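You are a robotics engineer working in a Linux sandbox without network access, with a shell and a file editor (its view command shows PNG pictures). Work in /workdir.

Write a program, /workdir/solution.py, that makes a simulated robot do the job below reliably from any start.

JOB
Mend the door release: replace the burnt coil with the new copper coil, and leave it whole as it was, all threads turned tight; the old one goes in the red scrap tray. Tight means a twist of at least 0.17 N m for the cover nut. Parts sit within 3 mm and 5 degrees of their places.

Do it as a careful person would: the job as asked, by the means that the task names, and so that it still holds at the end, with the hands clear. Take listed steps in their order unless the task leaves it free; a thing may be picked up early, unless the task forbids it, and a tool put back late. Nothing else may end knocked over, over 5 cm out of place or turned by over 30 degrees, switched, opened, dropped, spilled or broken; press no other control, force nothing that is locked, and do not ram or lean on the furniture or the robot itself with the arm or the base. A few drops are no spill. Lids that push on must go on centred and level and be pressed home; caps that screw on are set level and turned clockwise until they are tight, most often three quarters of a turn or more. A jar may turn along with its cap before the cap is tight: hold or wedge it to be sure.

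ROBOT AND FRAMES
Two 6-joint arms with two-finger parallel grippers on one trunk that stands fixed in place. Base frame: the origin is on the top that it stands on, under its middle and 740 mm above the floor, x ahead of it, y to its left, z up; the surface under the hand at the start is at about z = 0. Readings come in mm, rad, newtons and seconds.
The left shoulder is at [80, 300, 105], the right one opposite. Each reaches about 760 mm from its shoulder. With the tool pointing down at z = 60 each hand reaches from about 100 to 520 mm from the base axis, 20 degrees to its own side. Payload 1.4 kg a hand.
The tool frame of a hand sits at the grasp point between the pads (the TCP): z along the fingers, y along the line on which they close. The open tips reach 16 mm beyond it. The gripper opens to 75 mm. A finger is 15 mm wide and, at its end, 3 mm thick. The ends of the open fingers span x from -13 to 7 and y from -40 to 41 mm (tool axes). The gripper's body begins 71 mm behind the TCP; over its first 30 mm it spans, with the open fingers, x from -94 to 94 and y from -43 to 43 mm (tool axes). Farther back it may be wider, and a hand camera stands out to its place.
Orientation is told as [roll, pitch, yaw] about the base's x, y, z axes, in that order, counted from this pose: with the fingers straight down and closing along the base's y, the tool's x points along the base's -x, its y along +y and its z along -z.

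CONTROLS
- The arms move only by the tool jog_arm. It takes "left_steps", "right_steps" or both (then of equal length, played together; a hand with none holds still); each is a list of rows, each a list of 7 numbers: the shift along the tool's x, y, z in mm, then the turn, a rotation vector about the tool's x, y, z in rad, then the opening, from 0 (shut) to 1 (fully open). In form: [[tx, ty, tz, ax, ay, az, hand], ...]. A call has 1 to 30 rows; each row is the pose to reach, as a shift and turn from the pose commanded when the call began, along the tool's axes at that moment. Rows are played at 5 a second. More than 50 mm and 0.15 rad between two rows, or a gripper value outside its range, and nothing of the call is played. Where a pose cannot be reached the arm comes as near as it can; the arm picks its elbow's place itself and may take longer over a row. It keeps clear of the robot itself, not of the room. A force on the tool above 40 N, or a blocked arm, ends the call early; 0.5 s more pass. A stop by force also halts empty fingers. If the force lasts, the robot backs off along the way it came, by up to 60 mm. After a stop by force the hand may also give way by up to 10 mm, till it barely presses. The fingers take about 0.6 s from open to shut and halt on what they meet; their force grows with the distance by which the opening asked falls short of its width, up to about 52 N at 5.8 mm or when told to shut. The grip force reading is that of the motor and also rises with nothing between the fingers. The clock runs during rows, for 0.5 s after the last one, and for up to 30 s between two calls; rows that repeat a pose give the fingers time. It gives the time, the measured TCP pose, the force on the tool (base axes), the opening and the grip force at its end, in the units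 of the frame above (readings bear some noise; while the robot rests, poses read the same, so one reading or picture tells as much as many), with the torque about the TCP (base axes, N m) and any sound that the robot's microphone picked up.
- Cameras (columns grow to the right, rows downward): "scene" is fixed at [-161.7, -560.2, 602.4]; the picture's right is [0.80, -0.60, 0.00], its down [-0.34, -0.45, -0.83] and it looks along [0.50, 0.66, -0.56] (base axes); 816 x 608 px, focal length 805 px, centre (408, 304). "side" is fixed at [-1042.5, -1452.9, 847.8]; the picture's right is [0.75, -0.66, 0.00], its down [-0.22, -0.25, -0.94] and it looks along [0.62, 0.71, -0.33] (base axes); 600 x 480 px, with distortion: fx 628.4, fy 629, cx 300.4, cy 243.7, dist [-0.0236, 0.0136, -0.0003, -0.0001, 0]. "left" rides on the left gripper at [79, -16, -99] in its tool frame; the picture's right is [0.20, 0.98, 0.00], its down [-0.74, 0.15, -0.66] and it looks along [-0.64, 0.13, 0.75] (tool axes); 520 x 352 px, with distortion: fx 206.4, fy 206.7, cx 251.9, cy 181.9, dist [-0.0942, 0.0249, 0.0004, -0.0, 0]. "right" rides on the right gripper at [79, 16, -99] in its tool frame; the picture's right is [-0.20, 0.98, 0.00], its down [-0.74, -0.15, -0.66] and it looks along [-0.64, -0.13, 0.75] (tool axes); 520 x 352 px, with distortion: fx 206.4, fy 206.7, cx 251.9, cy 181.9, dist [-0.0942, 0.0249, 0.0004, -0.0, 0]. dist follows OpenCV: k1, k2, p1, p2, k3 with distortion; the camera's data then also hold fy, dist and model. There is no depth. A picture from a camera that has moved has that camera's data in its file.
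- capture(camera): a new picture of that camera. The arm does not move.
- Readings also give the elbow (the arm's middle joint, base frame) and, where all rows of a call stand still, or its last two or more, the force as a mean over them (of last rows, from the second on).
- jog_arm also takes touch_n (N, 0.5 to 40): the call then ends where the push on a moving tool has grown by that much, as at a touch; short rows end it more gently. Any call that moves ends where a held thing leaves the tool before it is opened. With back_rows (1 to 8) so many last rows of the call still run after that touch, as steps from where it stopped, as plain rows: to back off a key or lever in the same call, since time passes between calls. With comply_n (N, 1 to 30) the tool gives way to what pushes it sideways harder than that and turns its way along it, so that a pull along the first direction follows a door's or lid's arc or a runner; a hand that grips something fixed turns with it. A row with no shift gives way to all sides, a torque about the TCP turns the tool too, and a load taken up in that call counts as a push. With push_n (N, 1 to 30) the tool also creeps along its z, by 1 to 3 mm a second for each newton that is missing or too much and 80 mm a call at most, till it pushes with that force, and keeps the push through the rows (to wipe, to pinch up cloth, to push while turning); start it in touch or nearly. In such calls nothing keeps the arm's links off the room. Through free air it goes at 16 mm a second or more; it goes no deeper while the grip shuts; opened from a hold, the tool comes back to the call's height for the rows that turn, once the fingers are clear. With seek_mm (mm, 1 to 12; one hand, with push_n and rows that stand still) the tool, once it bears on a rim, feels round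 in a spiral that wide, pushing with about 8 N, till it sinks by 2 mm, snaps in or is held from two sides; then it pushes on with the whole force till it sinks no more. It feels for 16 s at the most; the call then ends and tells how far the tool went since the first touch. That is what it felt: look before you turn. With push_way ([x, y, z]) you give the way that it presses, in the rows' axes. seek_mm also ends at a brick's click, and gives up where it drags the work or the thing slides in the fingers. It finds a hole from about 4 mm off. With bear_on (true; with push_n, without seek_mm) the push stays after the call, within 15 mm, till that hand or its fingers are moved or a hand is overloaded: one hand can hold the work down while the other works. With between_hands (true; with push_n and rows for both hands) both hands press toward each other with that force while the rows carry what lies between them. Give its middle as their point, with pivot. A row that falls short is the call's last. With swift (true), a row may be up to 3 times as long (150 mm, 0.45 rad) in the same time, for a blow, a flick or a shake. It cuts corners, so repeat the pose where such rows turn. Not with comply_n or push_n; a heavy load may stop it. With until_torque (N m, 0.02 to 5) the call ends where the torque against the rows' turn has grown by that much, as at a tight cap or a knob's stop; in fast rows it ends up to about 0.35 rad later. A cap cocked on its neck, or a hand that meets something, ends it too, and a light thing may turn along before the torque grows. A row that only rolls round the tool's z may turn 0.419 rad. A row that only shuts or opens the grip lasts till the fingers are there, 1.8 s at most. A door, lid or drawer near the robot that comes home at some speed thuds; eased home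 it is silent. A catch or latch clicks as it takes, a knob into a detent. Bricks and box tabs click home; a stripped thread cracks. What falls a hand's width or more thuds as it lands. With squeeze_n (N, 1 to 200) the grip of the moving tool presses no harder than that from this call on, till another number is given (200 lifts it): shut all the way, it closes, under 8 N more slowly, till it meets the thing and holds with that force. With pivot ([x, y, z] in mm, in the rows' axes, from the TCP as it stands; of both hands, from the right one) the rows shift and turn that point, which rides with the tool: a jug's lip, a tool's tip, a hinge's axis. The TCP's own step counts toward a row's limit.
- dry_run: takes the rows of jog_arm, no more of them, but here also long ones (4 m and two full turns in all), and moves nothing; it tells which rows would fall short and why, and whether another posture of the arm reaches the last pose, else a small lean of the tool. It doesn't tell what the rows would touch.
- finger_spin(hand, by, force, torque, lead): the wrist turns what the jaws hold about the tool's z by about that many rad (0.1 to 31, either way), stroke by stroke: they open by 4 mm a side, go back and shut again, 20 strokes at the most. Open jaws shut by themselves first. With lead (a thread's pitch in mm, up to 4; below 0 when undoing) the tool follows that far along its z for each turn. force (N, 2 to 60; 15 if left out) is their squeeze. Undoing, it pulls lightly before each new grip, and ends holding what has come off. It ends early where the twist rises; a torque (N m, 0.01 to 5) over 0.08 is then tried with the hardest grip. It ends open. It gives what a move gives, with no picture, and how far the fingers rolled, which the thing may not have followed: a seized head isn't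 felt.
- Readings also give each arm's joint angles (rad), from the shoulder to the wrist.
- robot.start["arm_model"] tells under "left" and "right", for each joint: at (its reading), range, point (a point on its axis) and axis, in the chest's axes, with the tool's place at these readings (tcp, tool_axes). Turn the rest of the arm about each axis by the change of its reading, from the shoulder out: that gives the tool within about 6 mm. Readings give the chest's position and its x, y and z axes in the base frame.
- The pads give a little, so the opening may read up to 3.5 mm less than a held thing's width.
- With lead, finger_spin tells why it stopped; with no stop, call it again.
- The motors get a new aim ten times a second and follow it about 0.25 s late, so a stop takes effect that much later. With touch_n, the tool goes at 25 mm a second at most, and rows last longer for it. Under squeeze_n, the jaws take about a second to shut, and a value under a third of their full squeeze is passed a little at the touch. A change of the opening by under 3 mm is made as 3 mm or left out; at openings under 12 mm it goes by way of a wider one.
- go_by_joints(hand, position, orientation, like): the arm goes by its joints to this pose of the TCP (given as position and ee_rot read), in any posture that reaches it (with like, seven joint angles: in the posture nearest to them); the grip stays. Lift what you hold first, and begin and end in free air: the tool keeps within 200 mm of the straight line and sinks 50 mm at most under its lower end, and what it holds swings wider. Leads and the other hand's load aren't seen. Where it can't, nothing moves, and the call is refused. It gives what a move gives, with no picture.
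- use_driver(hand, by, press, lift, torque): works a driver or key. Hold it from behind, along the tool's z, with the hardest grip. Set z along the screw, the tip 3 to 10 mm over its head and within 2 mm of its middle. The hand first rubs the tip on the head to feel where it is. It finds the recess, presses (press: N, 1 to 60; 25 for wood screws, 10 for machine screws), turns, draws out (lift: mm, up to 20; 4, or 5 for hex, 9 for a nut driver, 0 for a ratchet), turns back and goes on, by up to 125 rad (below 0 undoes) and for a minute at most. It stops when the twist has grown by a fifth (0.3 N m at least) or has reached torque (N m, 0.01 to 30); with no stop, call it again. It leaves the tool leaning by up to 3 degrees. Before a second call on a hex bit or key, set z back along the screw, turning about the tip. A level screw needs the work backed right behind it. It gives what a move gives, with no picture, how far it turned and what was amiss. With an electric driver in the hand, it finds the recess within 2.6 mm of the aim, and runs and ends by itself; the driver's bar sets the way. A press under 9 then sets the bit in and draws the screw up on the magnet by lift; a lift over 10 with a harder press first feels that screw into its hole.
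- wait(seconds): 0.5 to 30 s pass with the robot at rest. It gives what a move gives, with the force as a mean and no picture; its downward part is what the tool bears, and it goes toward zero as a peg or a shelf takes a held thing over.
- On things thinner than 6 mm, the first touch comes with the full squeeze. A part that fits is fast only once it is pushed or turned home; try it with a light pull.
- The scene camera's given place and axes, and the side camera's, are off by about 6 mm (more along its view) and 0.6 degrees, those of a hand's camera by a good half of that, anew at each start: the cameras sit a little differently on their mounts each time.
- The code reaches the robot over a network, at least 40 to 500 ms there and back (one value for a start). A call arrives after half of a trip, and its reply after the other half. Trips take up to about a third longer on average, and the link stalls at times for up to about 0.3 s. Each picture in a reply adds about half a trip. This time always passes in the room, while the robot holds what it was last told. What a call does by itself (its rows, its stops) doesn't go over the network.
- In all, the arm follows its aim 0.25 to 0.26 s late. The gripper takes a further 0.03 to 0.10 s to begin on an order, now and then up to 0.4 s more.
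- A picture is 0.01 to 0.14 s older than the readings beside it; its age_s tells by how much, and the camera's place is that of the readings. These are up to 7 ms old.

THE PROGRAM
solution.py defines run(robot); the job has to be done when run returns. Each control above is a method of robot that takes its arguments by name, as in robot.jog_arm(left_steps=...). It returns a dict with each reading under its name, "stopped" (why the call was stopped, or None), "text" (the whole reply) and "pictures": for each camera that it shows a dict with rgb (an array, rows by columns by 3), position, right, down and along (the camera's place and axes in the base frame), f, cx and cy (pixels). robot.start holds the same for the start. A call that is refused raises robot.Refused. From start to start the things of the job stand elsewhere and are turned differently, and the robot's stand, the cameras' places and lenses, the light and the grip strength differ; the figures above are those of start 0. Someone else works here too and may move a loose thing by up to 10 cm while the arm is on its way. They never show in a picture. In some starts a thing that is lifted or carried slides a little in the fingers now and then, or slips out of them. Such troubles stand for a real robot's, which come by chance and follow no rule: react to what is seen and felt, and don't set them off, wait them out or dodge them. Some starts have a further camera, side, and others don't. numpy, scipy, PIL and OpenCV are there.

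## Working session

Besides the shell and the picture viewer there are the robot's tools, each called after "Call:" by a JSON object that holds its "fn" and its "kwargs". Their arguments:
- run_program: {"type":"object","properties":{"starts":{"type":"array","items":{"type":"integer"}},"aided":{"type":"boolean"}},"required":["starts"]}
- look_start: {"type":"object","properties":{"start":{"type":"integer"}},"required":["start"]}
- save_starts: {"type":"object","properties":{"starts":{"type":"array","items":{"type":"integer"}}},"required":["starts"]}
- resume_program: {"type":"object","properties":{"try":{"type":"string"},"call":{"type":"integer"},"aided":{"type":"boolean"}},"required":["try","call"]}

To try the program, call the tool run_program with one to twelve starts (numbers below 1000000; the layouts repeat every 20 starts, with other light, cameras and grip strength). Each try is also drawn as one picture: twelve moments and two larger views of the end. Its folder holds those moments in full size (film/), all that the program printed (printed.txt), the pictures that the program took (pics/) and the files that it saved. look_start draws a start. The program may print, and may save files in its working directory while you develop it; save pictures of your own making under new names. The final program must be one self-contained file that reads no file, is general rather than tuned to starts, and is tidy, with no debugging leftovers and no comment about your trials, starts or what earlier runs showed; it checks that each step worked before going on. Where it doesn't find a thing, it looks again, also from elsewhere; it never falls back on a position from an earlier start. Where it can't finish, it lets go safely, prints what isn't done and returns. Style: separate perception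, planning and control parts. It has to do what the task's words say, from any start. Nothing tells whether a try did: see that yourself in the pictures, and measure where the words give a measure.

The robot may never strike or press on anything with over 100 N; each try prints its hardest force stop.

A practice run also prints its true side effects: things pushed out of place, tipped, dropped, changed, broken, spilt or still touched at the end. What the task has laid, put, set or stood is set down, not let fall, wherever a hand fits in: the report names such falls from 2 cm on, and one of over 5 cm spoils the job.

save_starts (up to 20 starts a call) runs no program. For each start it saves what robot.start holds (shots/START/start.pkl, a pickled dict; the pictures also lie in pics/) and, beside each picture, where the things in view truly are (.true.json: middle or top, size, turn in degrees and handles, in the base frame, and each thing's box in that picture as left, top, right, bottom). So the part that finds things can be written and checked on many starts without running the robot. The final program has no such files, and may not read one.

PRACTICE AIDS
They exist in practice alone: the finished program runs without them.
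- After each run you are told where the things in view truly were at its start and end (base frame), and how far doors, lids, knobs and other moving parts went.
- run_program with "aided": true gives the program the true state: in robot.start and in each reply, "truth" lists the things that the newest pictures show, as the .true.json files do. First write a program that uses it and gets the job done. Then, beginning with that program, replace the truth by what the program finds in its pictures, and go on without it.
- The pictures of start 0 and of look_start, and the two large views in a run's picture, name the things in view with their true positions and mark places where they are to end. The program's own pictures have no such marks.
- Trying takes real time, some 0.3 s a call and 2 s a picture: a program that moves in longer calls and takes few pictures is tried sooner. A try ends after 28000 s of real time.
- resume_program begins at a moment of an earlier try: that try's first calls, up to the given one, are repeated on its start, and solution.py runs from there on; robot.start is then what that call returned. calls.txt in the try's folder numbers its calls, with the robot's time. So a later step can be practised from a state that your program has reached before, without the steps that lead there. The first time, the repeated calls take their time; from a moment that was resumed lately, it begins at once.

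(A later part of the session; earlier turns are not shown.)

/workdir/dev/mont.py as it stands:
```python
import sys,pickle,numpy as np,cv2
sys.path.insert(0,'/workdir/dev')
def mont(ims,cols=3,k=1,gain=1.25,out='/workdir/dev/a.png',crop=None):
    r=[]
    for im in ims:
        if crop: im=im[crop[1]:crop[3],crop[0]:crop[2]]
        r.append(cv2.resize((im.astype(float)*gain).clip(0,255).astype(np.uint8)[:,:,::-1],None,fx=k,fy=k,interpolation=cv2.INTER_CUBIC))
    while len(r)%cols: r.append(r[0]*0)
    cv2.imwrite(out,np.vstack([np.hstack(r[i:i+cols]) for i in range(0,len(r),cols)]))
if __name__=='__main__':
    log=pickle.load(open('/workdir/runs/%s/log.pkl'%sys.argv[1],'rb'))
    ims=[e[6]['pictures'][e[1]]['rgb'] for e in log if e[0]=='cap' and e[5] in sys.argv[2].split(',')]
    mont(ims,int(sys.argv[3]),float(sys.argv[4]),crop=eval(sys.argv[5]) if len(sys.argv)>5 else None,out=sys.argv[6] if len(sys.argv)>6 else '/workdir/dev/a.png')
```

```bash
cd /workdir; ls; ls dev; wc -l dev/*.py; cat dev/kin.py
```

```text
dev
pics
runs
shots
solution.py
start0
D.pkl
D2.pkl
D3.pkl
F.pkl
__pycache__
a.png
armdev.py
b.png
ba.py
c.png
dev2.py
geo1.pkl
geo2.pkl
kin.py
kin1.pkl
mk.py
model.py
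mont.py
sheet.py
sheet0.png
sheet1.png
t1.py
t10.py
t11.py
t12.py
t13.py
t14.py
t15.py
t16.py
t2.py
t3.py
t4.py
t5.py
t6.py
t7.py
t8.py
t9.py
vis.py
   45 dev/armdev.py
   28 dev/ba.py
   80 dev/dev2.py
   37 dev/kin.py
    9 dev/mk.py
   44 dev/model.py
   13 dev/mont.py
   10 dev/sheet.py
   16 dev/t1.py
   17 dev/t10.py
   13 dev/t11.py
    9 dev/t12.py
   11 dev/t13.py
   47 dev/t14.py
   23 dev/t15.py
   25 dev/t16.py
    7 dev/t2.py
   16 dev/t3.py
   18 dev/t4.py
   14 dev/t5.py
   25 dev/t6.py
   11 dev/t7.py
   12 dev/t8.py
   41 dev/t9.py
  167 dev/vis.py
  738 total
import numpy as np
from scipy.spatial.transform import Rotation as Rot
R0=np.diag([-1.,1,-1])
def rpy(r): return Rot.from_euler('xyz',r).as_matrix()@R0
def rv(v):
    v=np.asarray(v,float); a=np.linalg.norm(v)
    K=np.array([[0,-v[2],v[1]],[v[2],0,-v[0]],[-v[1],v[0],0]])
    if a<1e-9: return np.eye(3)+K
    return np.eye(3)+np.sin(a)/a*K+(1-np.cos(a))/a**2*K@K
def logr(R): return Rot.from_matrix(R).as_rotvec()
def pose(p,R):
    T=np.eye(4); T[:3,:3]=R; T[:3,3]=p; return T
J6=[0,1,3,4,5,6]
class Kin:
    def __init__(s,m,chest=(0,0,105)):
        s.at=np.array(m['at'])[J6]; s.rng=np.array(m['range'])[J6]
        s.pt=np.array(m['point'])[J6]+chest; ax=np.array(m['axis'])[J6]; s.ax=ax/np.linalg.norm(ax,axis=1)[:,None]
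        U,_,V=np.linalg.svd(np.array(m['tool_axes']).T)
        s.T0=pose(np.array(m['tcp'])+chest,U@V)
    def fk(s,q,jac=False):
        R=np.eye(3); t=np.zeros(3); A=[];P=[]
        for i in range(6):
            A.append(R@s.ax[i]); P.append(R@s.pt[i]+t)
            Ri=rv(s.ax[i]*(q[i]-s.at[i])); t=t+R@(s.pt[i]-Ri@s.pt[i]); R=R@Ri
        T=pose(t,R)@s.T0
        if not jac: return T
        A=np.array(A);P=np.array(P)
        return T,np.vstack([np.cross(A,T[:3,3]-P).T,A.T])
    def ik(s,T,q):
        q=np.array(q,float)
        for _ in range(60):
            F,J=s.fk(q,True)
            e=np.r_[T[:3,3]-F[:3,3],logr(T[:3,:3]@F[:3,:3].T)]
            if np.abs(e[:3]).max()<1e-3 and np.abs(e[3:]).max()<1e-5: return q
            dq=np.linalg.solve(J,e); q+=dq*min(1,0.3/np.abs(dq).max())
        return None
    def margin(s,q): return np.minimum(q-s.rng[:,0],s.rng[:,1]-q)
```

```bash
cd /workdir; cat dev/vis.py; cat dev/model.py
```

```text
import numpy as np, cv2
from kin import *
def inv(T):
    return pose(-T[:3,:3].T@T[:3,3],T[:3,:3].T)
def apply(T,P): return P@T[:3,:3].T+T[:3,3]
def twist(x): return pose(x[:3],rv(x[3:]))
def untwist(T): return np.r_[T[:3,3],logr(T[:3,:3])]
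def shift(x=0,y=0,z=0): return pose([x,y,z],np.eye(3))

class Solid:
    """convex loft between two outlines"""
    def __init__(s,outline,z0,z1,colour,frame=None,round_=False,step=2.5,trust=1.0,counts=None,top=None):
        F=np.eye(4) if frame is None else frame
        n=len(outline); lo=np.c_[np.asarray(outline,float),np.full(n,z0)]; hi=np.c_[np.asarray(outline if top is None else top,float),np.full(n,z1)]
        side=np.cross(np.roll(lo,-1,0)-lo,hi-lo); side/=np.linalg.norm(side,axis=1)[:,None]
        N=np.vstack([side,[0,0,1],[0,0,-1]]); d=np.r_[(side*lo).sum(1),z1,-z0]
        E=[]
        for i in range(n):
            E.append((hi[i],hi[(i+1)%n],i,n,False)); E.append((lo[i],lo[(i+1)%n],i,n+1,False))
            E.append((lo[i],hi[i],i,(i-1)%n,round_))
        P=[];Tn=[];fa=[];fb=[];sm=[];sp=[]; s.counts=[]
        for k,(p,q,i,j,r) in enumerate(E):
            p=np.array(p);q=np.array(q);l=np.linalg.norm(q-p); m=max(1,int(round(l/step))) if counts is None else counts[k]
            s.counts.append(m)
            u=(np.arange(m)+.5)/m
            P.append(p+u[:,None]*(q-p)); Tn+= [(q-p)/l]*m; fa+=[i]*m; fb+=[j]*m; sm+=[r]*m; sp+=[l/m]*m
        s.N=N@F[:3,:3].T; s.d=d+s.N@F[:3,3]
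        s.P=apply(F,np.vstack(P)); s.Tn=np.array(Tn)@F[:3,:3].T; s.fa=np.array(fa); s.fb=np.array(fb); s.smooth=np.array(sm); s.spacing=np.array(sp)
        s.colour=np.array(colour,float); s.trust=trust
        V=apply(F,np.vstack([lo,hi])); s.V=V
        s.mid=(V.min(0)+V.max(0))/2; s.radius=np.linalg.norm(V-s.mid,axis=1).max()
    def hit(s,o,D):
        den=D@s.N.T; num=s.d-s.N@o
        with np.errstate(divide='ignore',invalid='ignore'): t=num/den
        tin=np.where(den<0,t,-np.inf); face=tin.argmax(1); t0=tin.max(1)
        t1=np.where(den>0,t,np.inf).min(1)
        return np.where((t0<t1)&(t0>0),t0,np.inf),face
def rect(x0,x1,y0,y1):
    x0,x1=sorted((x0,x1)); y0,y1=sorted((y0,y1))
    return [[x0,y0],[x1,y0],[x1,y1],[x0,y1]]
def box(x0,x1,y0,y1,z0,z1,colour,**kw):
    x0,x1=sorted((x0,x1)); y0,y1=sorted((y0,y1))
    return Solid([[x0,y0],[x1,y0],[x1,y1],[x0,y1]],z0,z1,colour,**kw)
def cyl(x,y,r,z0,z1,colour,n=24,**kw):
    a=np.arange(n)*2*np.pi/n; r=r*2/(1+np.cos(np.pi/n))
    return Solid(np.c_[x+r*np.cos(a),y+r*np.sin(a)],z0,z1,colour,round_=True,**kw)

class View:
    def __init__(s,pic):
        s.rgb=pic['rgb']; s.img=s.rgb.astype(np.float32); s.h,s.w=s.rgb.shape[:2]
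        s.f=np.array([pic['f'],pic.get('fy',pic['f'])]); s.c=np.array([pic['cx'],pic['cy']])-0.5
        s.dist=np.array(pic.get('dist',np.zeros(5)),float)
        U,_,V=np.linalg.svd(np.array([pic['right'],pic['down'],pic['along']]).T)
        s.read=pose(pic['position'],U@V)
    def pix(s,X):
        z=np.maximum(X[...,2:],1e-3); n=X[...,:2]/z; r2=np.minimum((n**2).sum(-1,keepdims=True),9); k1,k2,p1,p2,k3=s.dist
        x,y=n[...,:1],n[...,1:]
        m=n*(1+r2*(k1+r2*(k2+r2*k3)))+np.concatenate([2*p1*x*y+p2*(r2+2*x*x),p1*(r2+2*y*y)+2*p2*x*y],-1)
        return m*s.f+s.c
    def rays(s,uv):
        K=np.array([[s.f[0],0,s.c[0]],[0,s.f[1],s.c[1]],[0,0,1]])
        n=cv2.undistortPointsIter(np.asarray(uv,float).reshape(-1,1,2),K,s.dist,None,None,(3,30,1e-9))[:,0]
        D=np.c_[n,np.ones(len(n))]; return D/np.linalg.norm(D,axis=1)[:,None]
    def sample(s,uv,img=None):
        uv=uv.astype(np.float32)
        return cv2.remap(s.img if img is None else img,uv[...,0],uv[...,1],cv2.INTER_LINEAR,borderMode=cv2.BORDER_REPLICATE)

def cast(scene,D,up):
    """scene: list of (solids, T_cam_part). returns depth, colour, normal, trust of the first hit"""
    n=len(D); depth=np.full(n,np.inf); col=np.zeros((n,3)); nor=np.zeros((n,3)); trust=np.zeros(n)
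    for solids,T in scene:
        R=T[:3,:3]; o=-R.T@T[:3,3]; Dl=D@R
        for so in solids:
            v=so.mid-o; along=Dl@v
            idx=np.nonzero((v@v-along**2<so.radius**2)&(along>-so.radius))[0]
            if not len(idx): continue
            t,f=so.hit(o,Dl[idx]); m=t<depth[idx]; i=idx[m]
            depth[i]=t[m]; col[i]=so.colour; nor[i]=so.N[f[m]]@R.T; trust[i]=so.trust
    col*= (0.68+0.32*np.clip(nor@up,-.5,1))[:,None]
    return depth,col,nor,trust

class Edges: pass
def edges(view,solids,T,others,up,min_contrast=0.18):
    o=-T[:3,:3].T@T[:3,3]
    P=[];Tn=[];sp=[];ids=[];tr=[]
    for k,so in enumerate(solids):
        if so.trust<=0: continue
        front=so.N@o>so.d; a=front[so.fa]; b=front[so.fb]
        m=np.nonzero(np.where(so.smooth,a^b,a|b))[0]
        P.append(so.P[m]);Tn.append(so.Tn[m]);sp.append(so.spacing[m]); ids.append(np.c_[np.full(len(m),k),m]); tr.append(np.full(len(m),so.trust))
    P=np.vstack(P);Tn=np.vstack(Tn);sp=np.concatenate(sp);ids=np.vstack(ids); tr=np.concatenate(tr)
    X=apply(T,P); uv=view.pix(X)
    m=(X[:,2]>15)&(uv[:,0]>3)&(uv[:,0]<view.w-4)&(uv[:,1]>3)&(uv[:,1]<view.h-4)
    P,Tn,sp,ids,X,uv,tr=[v[m] for v in (P,Tn,sp,ids,X,uv,tr)]
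    e=Edges()
    if len(P)==0:
        e.P=P; return e
    t=(view.pix(X+0.1*Tn@T[:3,:3].T)-uv)*10; ln=np.linalg.norm(t,axis=1)+1e-9; t/=ln[:,None]; nrm=np.c_[-t[:,1],t[:,0]]
    dist=np.linalg.norm(X,axis=1); n=len(P)
    D=np.vstack([X/dist[:,None],view.rays(uv+1.3*nrm),view.rays(uv-1.3*nrm)])
    depth,col,nor,trust=cast([(solids,T)]+others,D,up)
    ca,cb=col[n:2*n],col[2*n:]
    diff=(ca-cb)/((ca+cb).mean(1,keepdims=True)/2+10); con=np.linalg.norm(diff,axis=1)/np.sqrt(3)
    m=(depth[:n]>dist-0.7)&(con>min_contrast)&(trust[n:2*n]>=0)&(trust[2*n:]>=0)&np.isfinite(depth[n:2*n])&np.isfinite(depth[2*n:])
    e.P=P[m]; e.uv=uv[m]; e.n=nrm[m]; e.t=t[m]; e.ids=ids[m]; e.mix=diff[m]/np.abs(diff[m]).sum(1,keepdims=True); e.con=con[m]
    e.w=np.minimum(1,sp[m]*ln[m]/3)*tr[m]*np.clip(con[m]/0.6,0.3,1)
    return e
def find(view,e,reach,k=3):
    s=np.arange(-reach-1.5,reach+1.51,0.5)
    base=e.uv[:,None]+s[None,:,None]*e.n[:,None]
    prof=sum(view.sample(base+a*e.t[:,None]) for a in (-1,0,1))/3
    sig=(prof*e.mix[:,None]).sum(2); lum=prof.mean(2)
    g=sig[:,3:]-sig[:,:-3]; s=(s[3:]+s[:-3])/2
    strength=g/((lum[:,3:]+lum[:,:-3])/2+10)
    peak=(g[:,1:-1]>=g[:,:-2])&(g[:,1:-1]>g[:,2:])
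    val=np.where(peak,strength[:,1:-1]/e.con[:,None],0)
    top=np.argsort(-val,1)[:,:k]; r=np.arange(len(g))[:,None]
    a,b,c=g[r,top],g[r,top+1],g[r,top+2]
    off=s[top+1]+0.5*np.clip(0.5*(a-c)/np.minimum(a-2*b+c,-1e-6),-.5,.5)
    q=np.clip((val[r,top]-0.08)/0.22,0,1)
    return off,q
def jac(view,T,P,n):
    X=apply(T,P); uv=view.pix(X)
    G=np.stack([((view.pix(X+0.05*T[:3,i])-uv)*n).sum(1)*20 for i in range(3)],1)
    return uv,np.c_[G,np.cross(P,G)]
def fit(view,solids,T0,cov,others,up,reaches=(6,3,2),T=None,move=False,min_contrast=0.18):
    """pose of part in camera. cov: prior on the twist about T0 in the part's frame"""
    T=T0.copy() if T is None else T.copy(); W=np.linalg.inv(cov); H=W; info=None
    for reach in reaches:
        e=edges(view,solids,T,others,up,min_contrast)
        if len(e.P)<6: return T,cov,dict(n=0,good=0,rms=9,e=e)
        off,q=find(view,e,reach); r0=np.arange(len(off))
        for scale in np.geomspace(reach*0.7,max(0.6,reach*0.2),5):
            uv,J=jac(view,T,e.P,e.n)
            res=off-((uv-e.uv)*e.n).sum(1)[:,None]
            wt=q/(1+(res/scale)**2)**2; b=wt.argmax(1); res=res[r0,b]; w=wt[r0,b]*e.w/max(scale,0.6)**2
            H=J.T@(J*w[:,None])+W
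            T=T@twist(np.linalg.solve(H,J.T@(w*res)-W@untwist(inv(T0)@T)))
        ok=(np.abs(res)<1.0)*q[r0,b]
        info=dict(n=e.w.sum(),good=(ok*e.w).sum()/e.w.sum(),rms=np.sqrt((w*res**2).sum()/(w.sum()+1e-9)),e=e,res=res,w=w,ok=ok,obs=uv+res[:,None]*e.n)
    return T,np.linalg.inv(H),info
def gradmaps(view,sigma):
    b=cv2.GaussianBlur(view.img,(0,0),sigma); lum=b.mean(2,keepdims=True)+10
    return cv2.Sobel(b,cv2.CV_32F,1,0)/8/lum*sigma*2.5,cv2.Sobel(b,cv2.CV_32F,0,1)/8/lum*sigma*2.5
def score(view,e,uv,maps):
    """uv: (H,n,2)"""
    gx=view.sample(uv,maps[0]); gy=view.sample(uv,maps[1])
    g=((gx*e.n[:,:1]+gy*e.n[:,1:])*e.mix).sum(-1); a=((gx*e.t[:,:1]+gy*e.t[:,1:])*e.mix).sum(-1)
    return (np.clip((g-np.abs(a))/e.con/0.6,0,1)*e.w).sum(-1)/e.w.sum()
def coarse(view,solids,T,others,up,span=0.12,roll=0.09):
    e=edges(view,solids,T,others,up); maps=gradmaps(view,2.0); X=apply(T,e.P)
    g=np.arange(-span,span+1e-6,0.012); best=(-1,None)
    for c in np.arange(-roll,roll+1e-6,0.022):
        Rs=Rot.from_rotvec([[a,b,c] for a in g for b in g]).as_matrix()
        sc=score(view,e,view.pix(X@Rs.transpose(0,2,1)),maps); i=sc.argmax()
        if sc[i]>best[0]: best=(sc[i],Rs[i])
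    return pose([0,0,0],best[1])@T,best[0]
def draw(view,infos,k=3,crop=None,gain=1.25):
    im=cv2.resize((view.img*gain).clip(0,255).astype(np.uint8)[:,:,::-1],None,fx=k,fy=k,interpolation=cv2.INTER_CUBIC)
    for info in infos:
        e=info['e']
        if not len(e.P): continue
        ok=info.get('ok',np.ones(len(e.P)))
        for uv,o in zip(e.uv,ok):
            cv2.circle(im,tuple(int(v) for v in np.round(((uv+.5)*k-.5)*16)),16,(0,255,0) if o>.3 else (0,0,255),-1,cv2.LINE_AA,4)
    if crop: im=im[crop[1]*k:crop[3]*k,crop[0]*k:crop[2]*k]
    return im
from vis import *
BOARD=(200,195,180); MAT=(70,115,85); JIG=(62,62,70); STEEL=(140,140,132); BRASS=(170,135,45); CREAM=(205,196,172); BLACK=(58,56,56)
DIM=dict(bx0=-115,bx1=155,by0=-360,by1=340, jx0=27.5,jx1=35.5,jz=16,jy0=-123.5,jy1=-95,jy2=34,jy3=63.5,jyi0=-115.5,jyi1=55.5,jxi=8,
  px=27,py0=-115,py1=55,pz=20, hy0=-115,hy1=-108,hy2=-63,hy3=-57,hx=5.5,hz=48,hz2=48.5,hx0=-27,hx1=27,hy4=-115,hy5=-57,kx0=-25,kz=45,
  nr=11.5,nz0=68,nz1=78,nr2=7,cx=27,cy=54,cz=62)
def world(D,ref=None):
    globals().update(D); S=[]
    def B(*a,**k):
        if ref: k['counts']=ref[len(S)].counts
        S.append(box(*a,**k))
    def C(*a,**k):
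        if ref: k['counts']=ref[len(S)].counts
        S.append(cyl(*a,**k))
    B(bx0-60,bx1+25,by0-60,by1+60,-5,0,MAT,trust=0,step=500)
    B(bx0,bx1,by0,by1,0,8,BOARD,step=6)
    for s in (-1,1):
        B(s*jx0,s*jx1,jy0,jy1,8,jz,JIG); B(s*jx0,s*jx1,jy2,jy3,8,jz,JIG)
        B(s*jxi,s*jx0,jy0,jyi0,8,jz,JIG); B(s*jxi,s*jx0,jyi1,jy3,8,jz,JIG)
    B(-px,px,py0,py1,8,pz,STEEL,trust=.6)
    B(hx0,hx,hy0,hy1,20,hz,STEEL,trust=.6); B(hx0,hx,hy2,hy3,20,hz,STEEL,trust=.6); B(hx,hx1,hy4,hy5,20,hz2,STEEL,trust=.6)
    B(kx0,kx0+8,hy1,hy2,20,kz,BRASS,trust=-1)
    B(kx0+8,hx,hy1,hy2,20,kz-2,BRASS,trust=-1)
    B(-cx,cx,-cy,cy,20,cz,CREAM,trust=.6)
    for y in (-32,32):
        C(0,y,nr,nz0,nz1,BLACK); C(0,y,nr2,62,nz0,BLACK)
    return S
def grip(w):
    S=[]
    for s in (-1,1):
        F=pose([0,0,0],np.array([[0,0,1],[s,0,0],[0,s,0.]]))
        o=np.array([[w/2-3,20],[w/2-3,-72],[w/2+34,-72],[w/2+34,-40],[w/2+8,20]]); o[:,1]*=s
        if s<0: o=o[::-1]
        S.append(Solid(o,-22,22,BLACK,frame=F,trust=-1,step=500))
    S.append(box(-94,40,-90,90,-110,-66,BLACK,trust=-1,step=500))
    return S
FD=dict(zt=16,a0=6,b0=-5,t0=2.8,z1=0,a1=6,b1=-19,t1=4.5,z2=-10,a2=6,b2=-28,t2=7.5,z3=-45,a3=6,b3=-60,t3=21.5,e0=0,e1=0.1,e2=0.6,e3=2.5)
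def fingers(F,w,ref=None,trust=1):
    S=[]; g=lambda k:F[k]
    for s in (-1,1):
        def sec(i): return rect(g('b%d'%i),g('a%d'%i),s*(w/2+g('e%d'%i)),s*(w/2+g('t%d'%i)))
        for lo,hi,z0,z1,tr in ((1,0,F['z1'],F['zt'],trust),(2,1,F['z2'],F['z1'],trust),(3,2,F['z3'],F['z2'],0.5*trust if trust>0 else trust)):
            S.append(Solid(sec(lo),z0,z1,(50,50,50),top=sec(hi),step=1.5,trust=tr,counts=ref[len(S)].counts if ref else None))
        S.append(box(-80,9,s*(w/2-1),s*(w/2+30),-75,-40,(50,50,50),trust=-1,step=500))
    return S
```

```bash
cd /workdir; cat dev/dev2.py; cat dev/armdev.py; cat dev/t14.py
```

```text
import pickle
from armdev import *
from model import *
F_,X_=pickle.load(open('/workdir/dev/F.pkl','rb'))
DD=pickle.load(open('/workdir/dev/D2.pkl','rb'))[0]
for k in ('jz','pz','hz','hz2','nz0','nz1','cz'): DD[k]+=0.78
WALL=world(DD); WALL[1]=box(DD['bx0'],DD['bx1'],DD['by0'],DD['by1'],0,8.78,BOARD,step=6)
STATIC=WALL[:-5]; COVER=WALL[-5:-4]; NUTB=WALL[-4:-2]; NUTA=WALL[-2:]
BACK=[box(-900,900,-900,900,60,61,(200,200,200),trust=0,step=5000),box(-200,-199,-900,900,-900,900,(200,200,200),trust=0,step=5000)]
LAG=np.array([.005,.023,.021,.022,.02,.019]); BIAS=np.array([.002,-.002,-.003,0,-.001,0])
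class Hand(Arm):
    def __init__(s,robot,side,c,model=None):
        super().__init__(robot,side,model); s.X=X_[side].copy(); s.dq=np.zeros(6); s.W=shift(c[0],c[1]); s.parts=WALL; s.sg=np.zeros(6); s.extra=[]
    def __getstate__(s): return {k:v for k,v in s.__dict__.items() if k not in('r','d','v','info')}
    def true(s): return inv(s.W)@s.K.fk(s.q+s.dq)
    def calib(s):
        v=View(s.cap(tag='calib')['pictures'][s.side]); T0=inv(X_[s.side])
        T,C,info=fit(v,fingers(F_,s.w),T0,np.diag([3,3,3,.003,.003,.003])**2,[(BACK,T0)],-T0[:3,2],(10,8,6,4,3,2),min_contrast=.5)
        s.X=inv(T); print('mount',np.round(untwist(X_[s.side]@T),2),round(info['good'],2))
    def look(s,first=False,tag='look',say=True):
        d=s.cap(tag=tag); v=View(d['pictures'][s.side]); T0=inv(s.true()@s.X); up=T0[:3,2]; oth=[(grip(s.w),inv(s.X))]+[(p,inv(s.X)@G) for p,G in s.extra]; T=T0
        if first: T,sc=coarse(v,s.parts,T0,oth,up,.15)
        F,J=s.K.fk(s.q+s.dq,True); p=s.true()[:3,3]; A=np.vstack([J[:3]-np.cross(J[3:].T,p).T,J[3:]])
        cov=np.diag([15,15,15,.08,.08,.08])**2 if first else A@A.T*0.006**2+np.diag([.5,.5,.5,.001,.001,.001])**2
        T,C,info=fit(v,s.parts,T,cov,oth,up,(8,5,3,2))
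        tool=inv(T)@inv(s.X); old=s.true(); s.dq=s.K.ik(s.W@tool,s.q)-s.q; s.v=v; s.info=info; s.truth=truth(d)
        LOG.append(('pose',len(LOG)-1,T,s.X,s.w))
        if say: print('look',np.round(tool[:3,3],1),np.round(np.degrees(Rot.from_matrix(tool[:3,:3]@R0).as_euler('xyz')),1),'jump',np.round(tool[:3,3]-old[:3,3],1),'good %.2f n %d'%(info['good'],info['n']))
        return tool
    def move(s,G,g=None,step=20,hold=2,comp=1.0,**kw):
        """G: true tool pose in release frame"""
        g=s.g if g is None else g; A=s.true()
        dp=G[:3,3]-A[:3,3]; dr=logr(A[:3,:3].T@G[:3,:3])
        n=int(max(1,np.ceil(np.linalg.norm(dp)/step),np.ceil(np.linalg.norm(dr)/0.085)))
        q=s.q+s.dq; Q=[s.q]
        for i in range(1,n+1):
            q=s.K.ik(s.W@pose(A[:3,3]+dp*i/n,A[:3,:3]@rv(dr*i/n)),q)
            if q is None or s.K.margin(q-s.dq).min()<0.028: raise RuntimeError('unreachable %s %s'%(G[:3,3],None if q is None else s.K.margin(q-s.dq)))
            Q.append(q-s.dq)
        Ts=[]; ref=Q[0].copy(); sg=np.zeros(6)
        for q in Q[1:]:
            d=q-ref; m=np.abs(d)>0.002; sg[m]=np.sign(d[m]); ref[m]=q[m]
            Ts.append(s.K.fk(q+BIAS+comp*LAG*sg))
        Ts=Ts+[Ts[-1]]*hold
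        full=[]; P=s.C
        for T in Ts:
            D=untwist(inv(P)@T); k=int(np.ceil(max(np.linalg.norm(D[:3])/48,np.linalg.norm(D[3:])/.145,1e-6)))
            full+=[P@twist(D*i/k) for i in range(1,k+1)]; P=T
        for i in range(0,len(full),30): d=s.rows(full[i:i+30],g,quiet=True,**kw)
        return d
    def call(s,name,**kw):
        d=getattr(s.r,name)(**kw); s.upd(d); LOG.append(('call',name,kw,d))
        print(name,kw,'->',[l for l in d['text'].split('\n') if not l.startswith(('left_','right_','chest','left joints','right joints'))],'F',s.F,'w',s.w,'true',np.round(s.true()[:3,3],1))
        return d
    def resync(s):
        s.call('go_by_joints',hand=s.side,position=s.d[s.side+'_position'],orientation=s.d[s.side+'_ee_rot'],like=s.d[s.side+'_joint angles']) if 0 else None
    def show(s,*names):
        for n in names:
            for t in s.truth.get(n,[]): print('   ',n,np.array(t['centre'])-s.W[:3,3],t['size'],t['yaw'],t['tilt'])
def checkpoint(name,*hands):
    pickle.dump(hands,open(name+'.pkl','wb')); print('CHECKPOINT',name,'after call',sum(e[0] in('go','cap','call') for e in LOG))
def restore(robot,path):
    hs=pickle.load(open(path,'rb'))
    for h in hs: h.r=robot
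    return hs
def turn(L,p,a,b,dz=0,g=None,**kw):
    n=int(np.ceil(abs(b-a)/110))
    for i in range(1,n+1):
        L.move(TR([p[0],p[1],p[2]+dz*i/n],a+(b-a)*i/n),g,hold=0 if i<n else 2,**kw)
def goto(L,G,g=None,n=2,say=False,**kw):
    for i in range(n):
        L.move(G,g,**kw); T=L.look(say=say and i==n-1)
    return T
def jrows(L,Q,g=None,**kw):
    Ts=[L.K.fk(q) for q in Q]; full=[]; P=L.C
    for T in Ts:
        D=untwist(inv(P)@T); k=int(np.ceil(max(np.linalg.norm(D[:3])/48,np.linalg.norm(D[3:])/.145,1e-6)))
        full+=[P@twist(D*i/k) for i in range(1,k+1)]; P=T
    for i in range(0,len(full),30): d=L.rows(full[i:i+30],L.g if g is None else g,quiet=True,**kw)
    return d
import numpy as np, pickle
from kin import *
np.set_printoptions(precision=4,suppress=True,linewidth=200)
LOG=[]
def TR(p,yaw=0,tilt=0,roll=0):
    """yaw deg; tilt: about tool y"""
    return pose(p,rpy([0,0,np.radians(yaw)])@rv([0,np.radians(tilt),0])@rv([np.radians(roll),0,0]))
class Arm:
    def __init__(s,robot,side,model=None):
        s.r=robot; s.side=side; s.K=Kin((model or robot.start['arm_model'])[side]); s.upd(robot.start); s.C=s.T.copy(); s.qc=s.q.copy(); s.g=s.w/75
    def upd(s,d):
        s.d=d; s.T=pose(d[s.side+'_position'],rpy(d[s.side+'_ee_rot'])); s.qr=np.array(d[s.side+'_joint angles'])[J6]
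        s.q=s.K.ik(s.T,s.qr); s.w=d[s.side+'_grip_width']; s.F=np.array(d[s.side+'_contact_force'])
    def rows(s,Ts,g,quiet=False,**kw):
        rows=[]
        for T in Ts:
            D=np.linalg.inv(s.C)@T
            rows.append([float(x) for x in [*D[:3,3],*logr(D[:3,:3]),g]])
        d=s.r.jog_arm(**{s.side+'_steps':rows},**kw)
        s.C=Ts[-1].copy(); s.qc=s.K.ik(s.C,s.qc); s.g=g; s.upd(d)
        if 'commanded pose is now the measured' in d['text']: s.C=s.T.copy(); s.qc=s.q.copy()
        extra=[l for l in d['text'].split('\n') if not l.startswith(('left_','right_','chest','time_s','left joints','right joints'))]
        if not quiet or extra: print(s.side,'t',d['time_s'],'cmd',np.round(s.C[:3,3],1),'err',np.round(s.T[:3,3]-s.C[:3,3],1),'dq',np.round(s.q-s.qc,3),'F',s.F,'w',s.w,d['stopped'],extra)
        LOG.append(('go',s.side,s.C.copy(),s.qc.copy(),s.q.copy(),d,kw))
        return d
    def go(s,T,g=None,step=25,hold=1,**kw):
        g=s.g if g is None else g
        dp=T[:3,3]-s.C[:3,3]; dr=logr(s.C[:3,:3].T@T[:3,:3])
        n=int(max(1,np.ceil(np.linalg.norm(dp)/step),np.ceil(np.linalg.norm(dr)/0.14)))
        Ts=[pose(s.C[:3,3]+dp*i/n,s.C[:3,:3]@rv(dr*i/n)) for i in range(1,n+1)]
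        q=s.qc
        for X in Ts:
            q=s.K.ik(X,q)
            if q is None or s.K.margin(q).min()<0.005:
                print('UNREACHABLE',T[:3,3],None if q is None else s.K.margin(q)); return None
        return s.rows(Ts+[Ts[-1]]*hold,g,**kw)
    def cap(s,n=None,tag=''):
        n=n or s.side
        d=s.r.capture(camera=n); LOG.append(('cap',n,s.T.copy(),s.q.copy(),s.w,tag,d)); return d
def save(): pickle.dump(LOG,open('log.pkl','wb'))
def truth(d):
    T={}
    for t in d['truth']:
        if 'centre' in t: T.setdefault(t['name'],[]).append(t)
    return T
import sys; sys.path.insert(0,'/workdir/dev')
from dev2 import *
from ba import bundle
from mont import mont
BLUE=(55,95,180); GOLD=(215,160,50); COPPER=(150,65,25); WHITE=(200,192,175)
def fr(x,y,z,a): return pose([x,y,z],rv([0,0,np.radians(a)]))
D=dict(DD); D.update(bx0=-115,bx1=155,by0=-360,by1=340,ox=-.5,oy=-.5,oa=0,fx=16,fy=21,fxi=13.7,fyi=18.7,fz=26,gx=6,gy0=6,gy1=12,sr=3,sy=32,
   rx=78,ry=23,ra=1,rw=8,rl=41,rz=18,rh=3.8,rhy=32,jxi=11.2,n1x=-75,n1y=58,n2x=-78,n2y=3,nz0=13.6,nz1=23,nr=11.8,nr2=7.8)
def build(D,ref=None):
    globals().update(D); S=[]
    def B(*a,**k):
        if ref: k['counts']=ref[len(S)].counts
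        S.append(box(*a,**k))
    def C(*a,**k):
        if ref: k['counts']=ref[len(S)].counts
        S.append(cyl(*a,**k))
    B(bx0-60,bx1+25,by0-60,by1+60,-5,0,MAT,trust=0,step=500)
    B(bx0,bx1,by0,by1,0,8,BOARD,step=6)
    for s in (-1,1):
        B(s*jx0,s*jx1,jy0,jy1,8,jz,JIG); B(s*jx0,s*jx1,jy2,jy3,8,jz,JIG)
        B(s*jxi,s*jx0,jy0,jyi0,8,jz,JIG); B(s*jxi,s*jx0,jyi1,jy3,8,jz,JIG)
    F=fr(ox,oy,0,oa)
    B(-px,px,py0,py1,8,20,STEEL,trust=.6,frame=F)
    B(hx0,hx,hy0,hy1,20,hz,STEEL,trust=.6,frame=F); B(hx0,hx,hy2,hy3,20,hz,STEEL,trust=.6,frame=F); B(hx,hx1,hy4,hy5,20,hz2,STEEL,trust=.6,frame=F)
    B(kx0,kx0+8,hy1,hy2,20,kz,BRASS,trust=-1,frame=F); B(kx0+8,hx,hy1,hy2,20,kz-2,BRASS,trust=-1,frame=F)
    for s in (-1,1):
        B(s*fxi,s*fx,-fy,fy,20,fz,(45,45,48),frame=F); B(-fxi,fxi,s*fyi,s*fy,20,fz,(45,45,48),frame=F)
        B(-gx,gx,s*gy0,s*gy1,20,20.1,GOLD,frame=F,step=1.5)
        C(0,s*sy,sr,20,72,STEEL,frame=F,trust=-1,n=12)
    F=fr(rx,ry,0,ra)
    B(-rw,rw,-rl,rl,8,rz,BLUE,frame=F)
    for s in (-1,1): C(0,s*rhy,rh,rz-1,rz+.02,(20,30,60),frame=F,n=16)
    for x,y in ((n1x,n1y),(n2x,n2y)):
        C(x,y,nr,nz0,nz1,BLACK); C(x,y,nr2,8,nz0,BLACK)
    return S
if __name__=='__main__':
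    log=pickle.load(open('/workdir/runs/011_start4/log.pkl','rb')); frames=[]
    for e in log:
        if e[0]=='pose' and log[e[1]][5]=='pocket':
            c=log[e[1]]; frames.append([View(c[6]['pictures']['left']),e[2],[(grip(e[4]),inv(e[3]))]])
    D=bundle(build,D,'bx0 bx1 ox oy oa fx fy fxi fyi fz gx gy0 gy1 rx ry ra rw rl rz rh rhy jx0 jx1 jz jxi jy2 jy3 jyi1 px py1 hx0 hx hx1 hy0 hy1 hy2 hy3 hy5 hz hz2 n1x n1y n2x n2y nr nz0 nz1'.split(),frames,5,prior=1.0)
    pickle.dump(D,open('/workdir/dev/D3.pkl','wb'))
    S=build(D); ims=[]
    for f in frames[::2]:
        T,C,info=fit(f[0],S,f[1],np.eye(6),f[2],f[1][:3,2],(2,)); info['e']=edges(f[0],S,T,f[2],T[:3,2]); info['ok']=find(f[0],info['e'],1)[1].max(1)
        ims.append(draw(f[0],[info],3,(150,20,350,220)))
    cv2.imwrite('/workdir/dev/a.png',np.vstack([np.hstack(ims[:3]),np.hstack(ims[3:])]))
```

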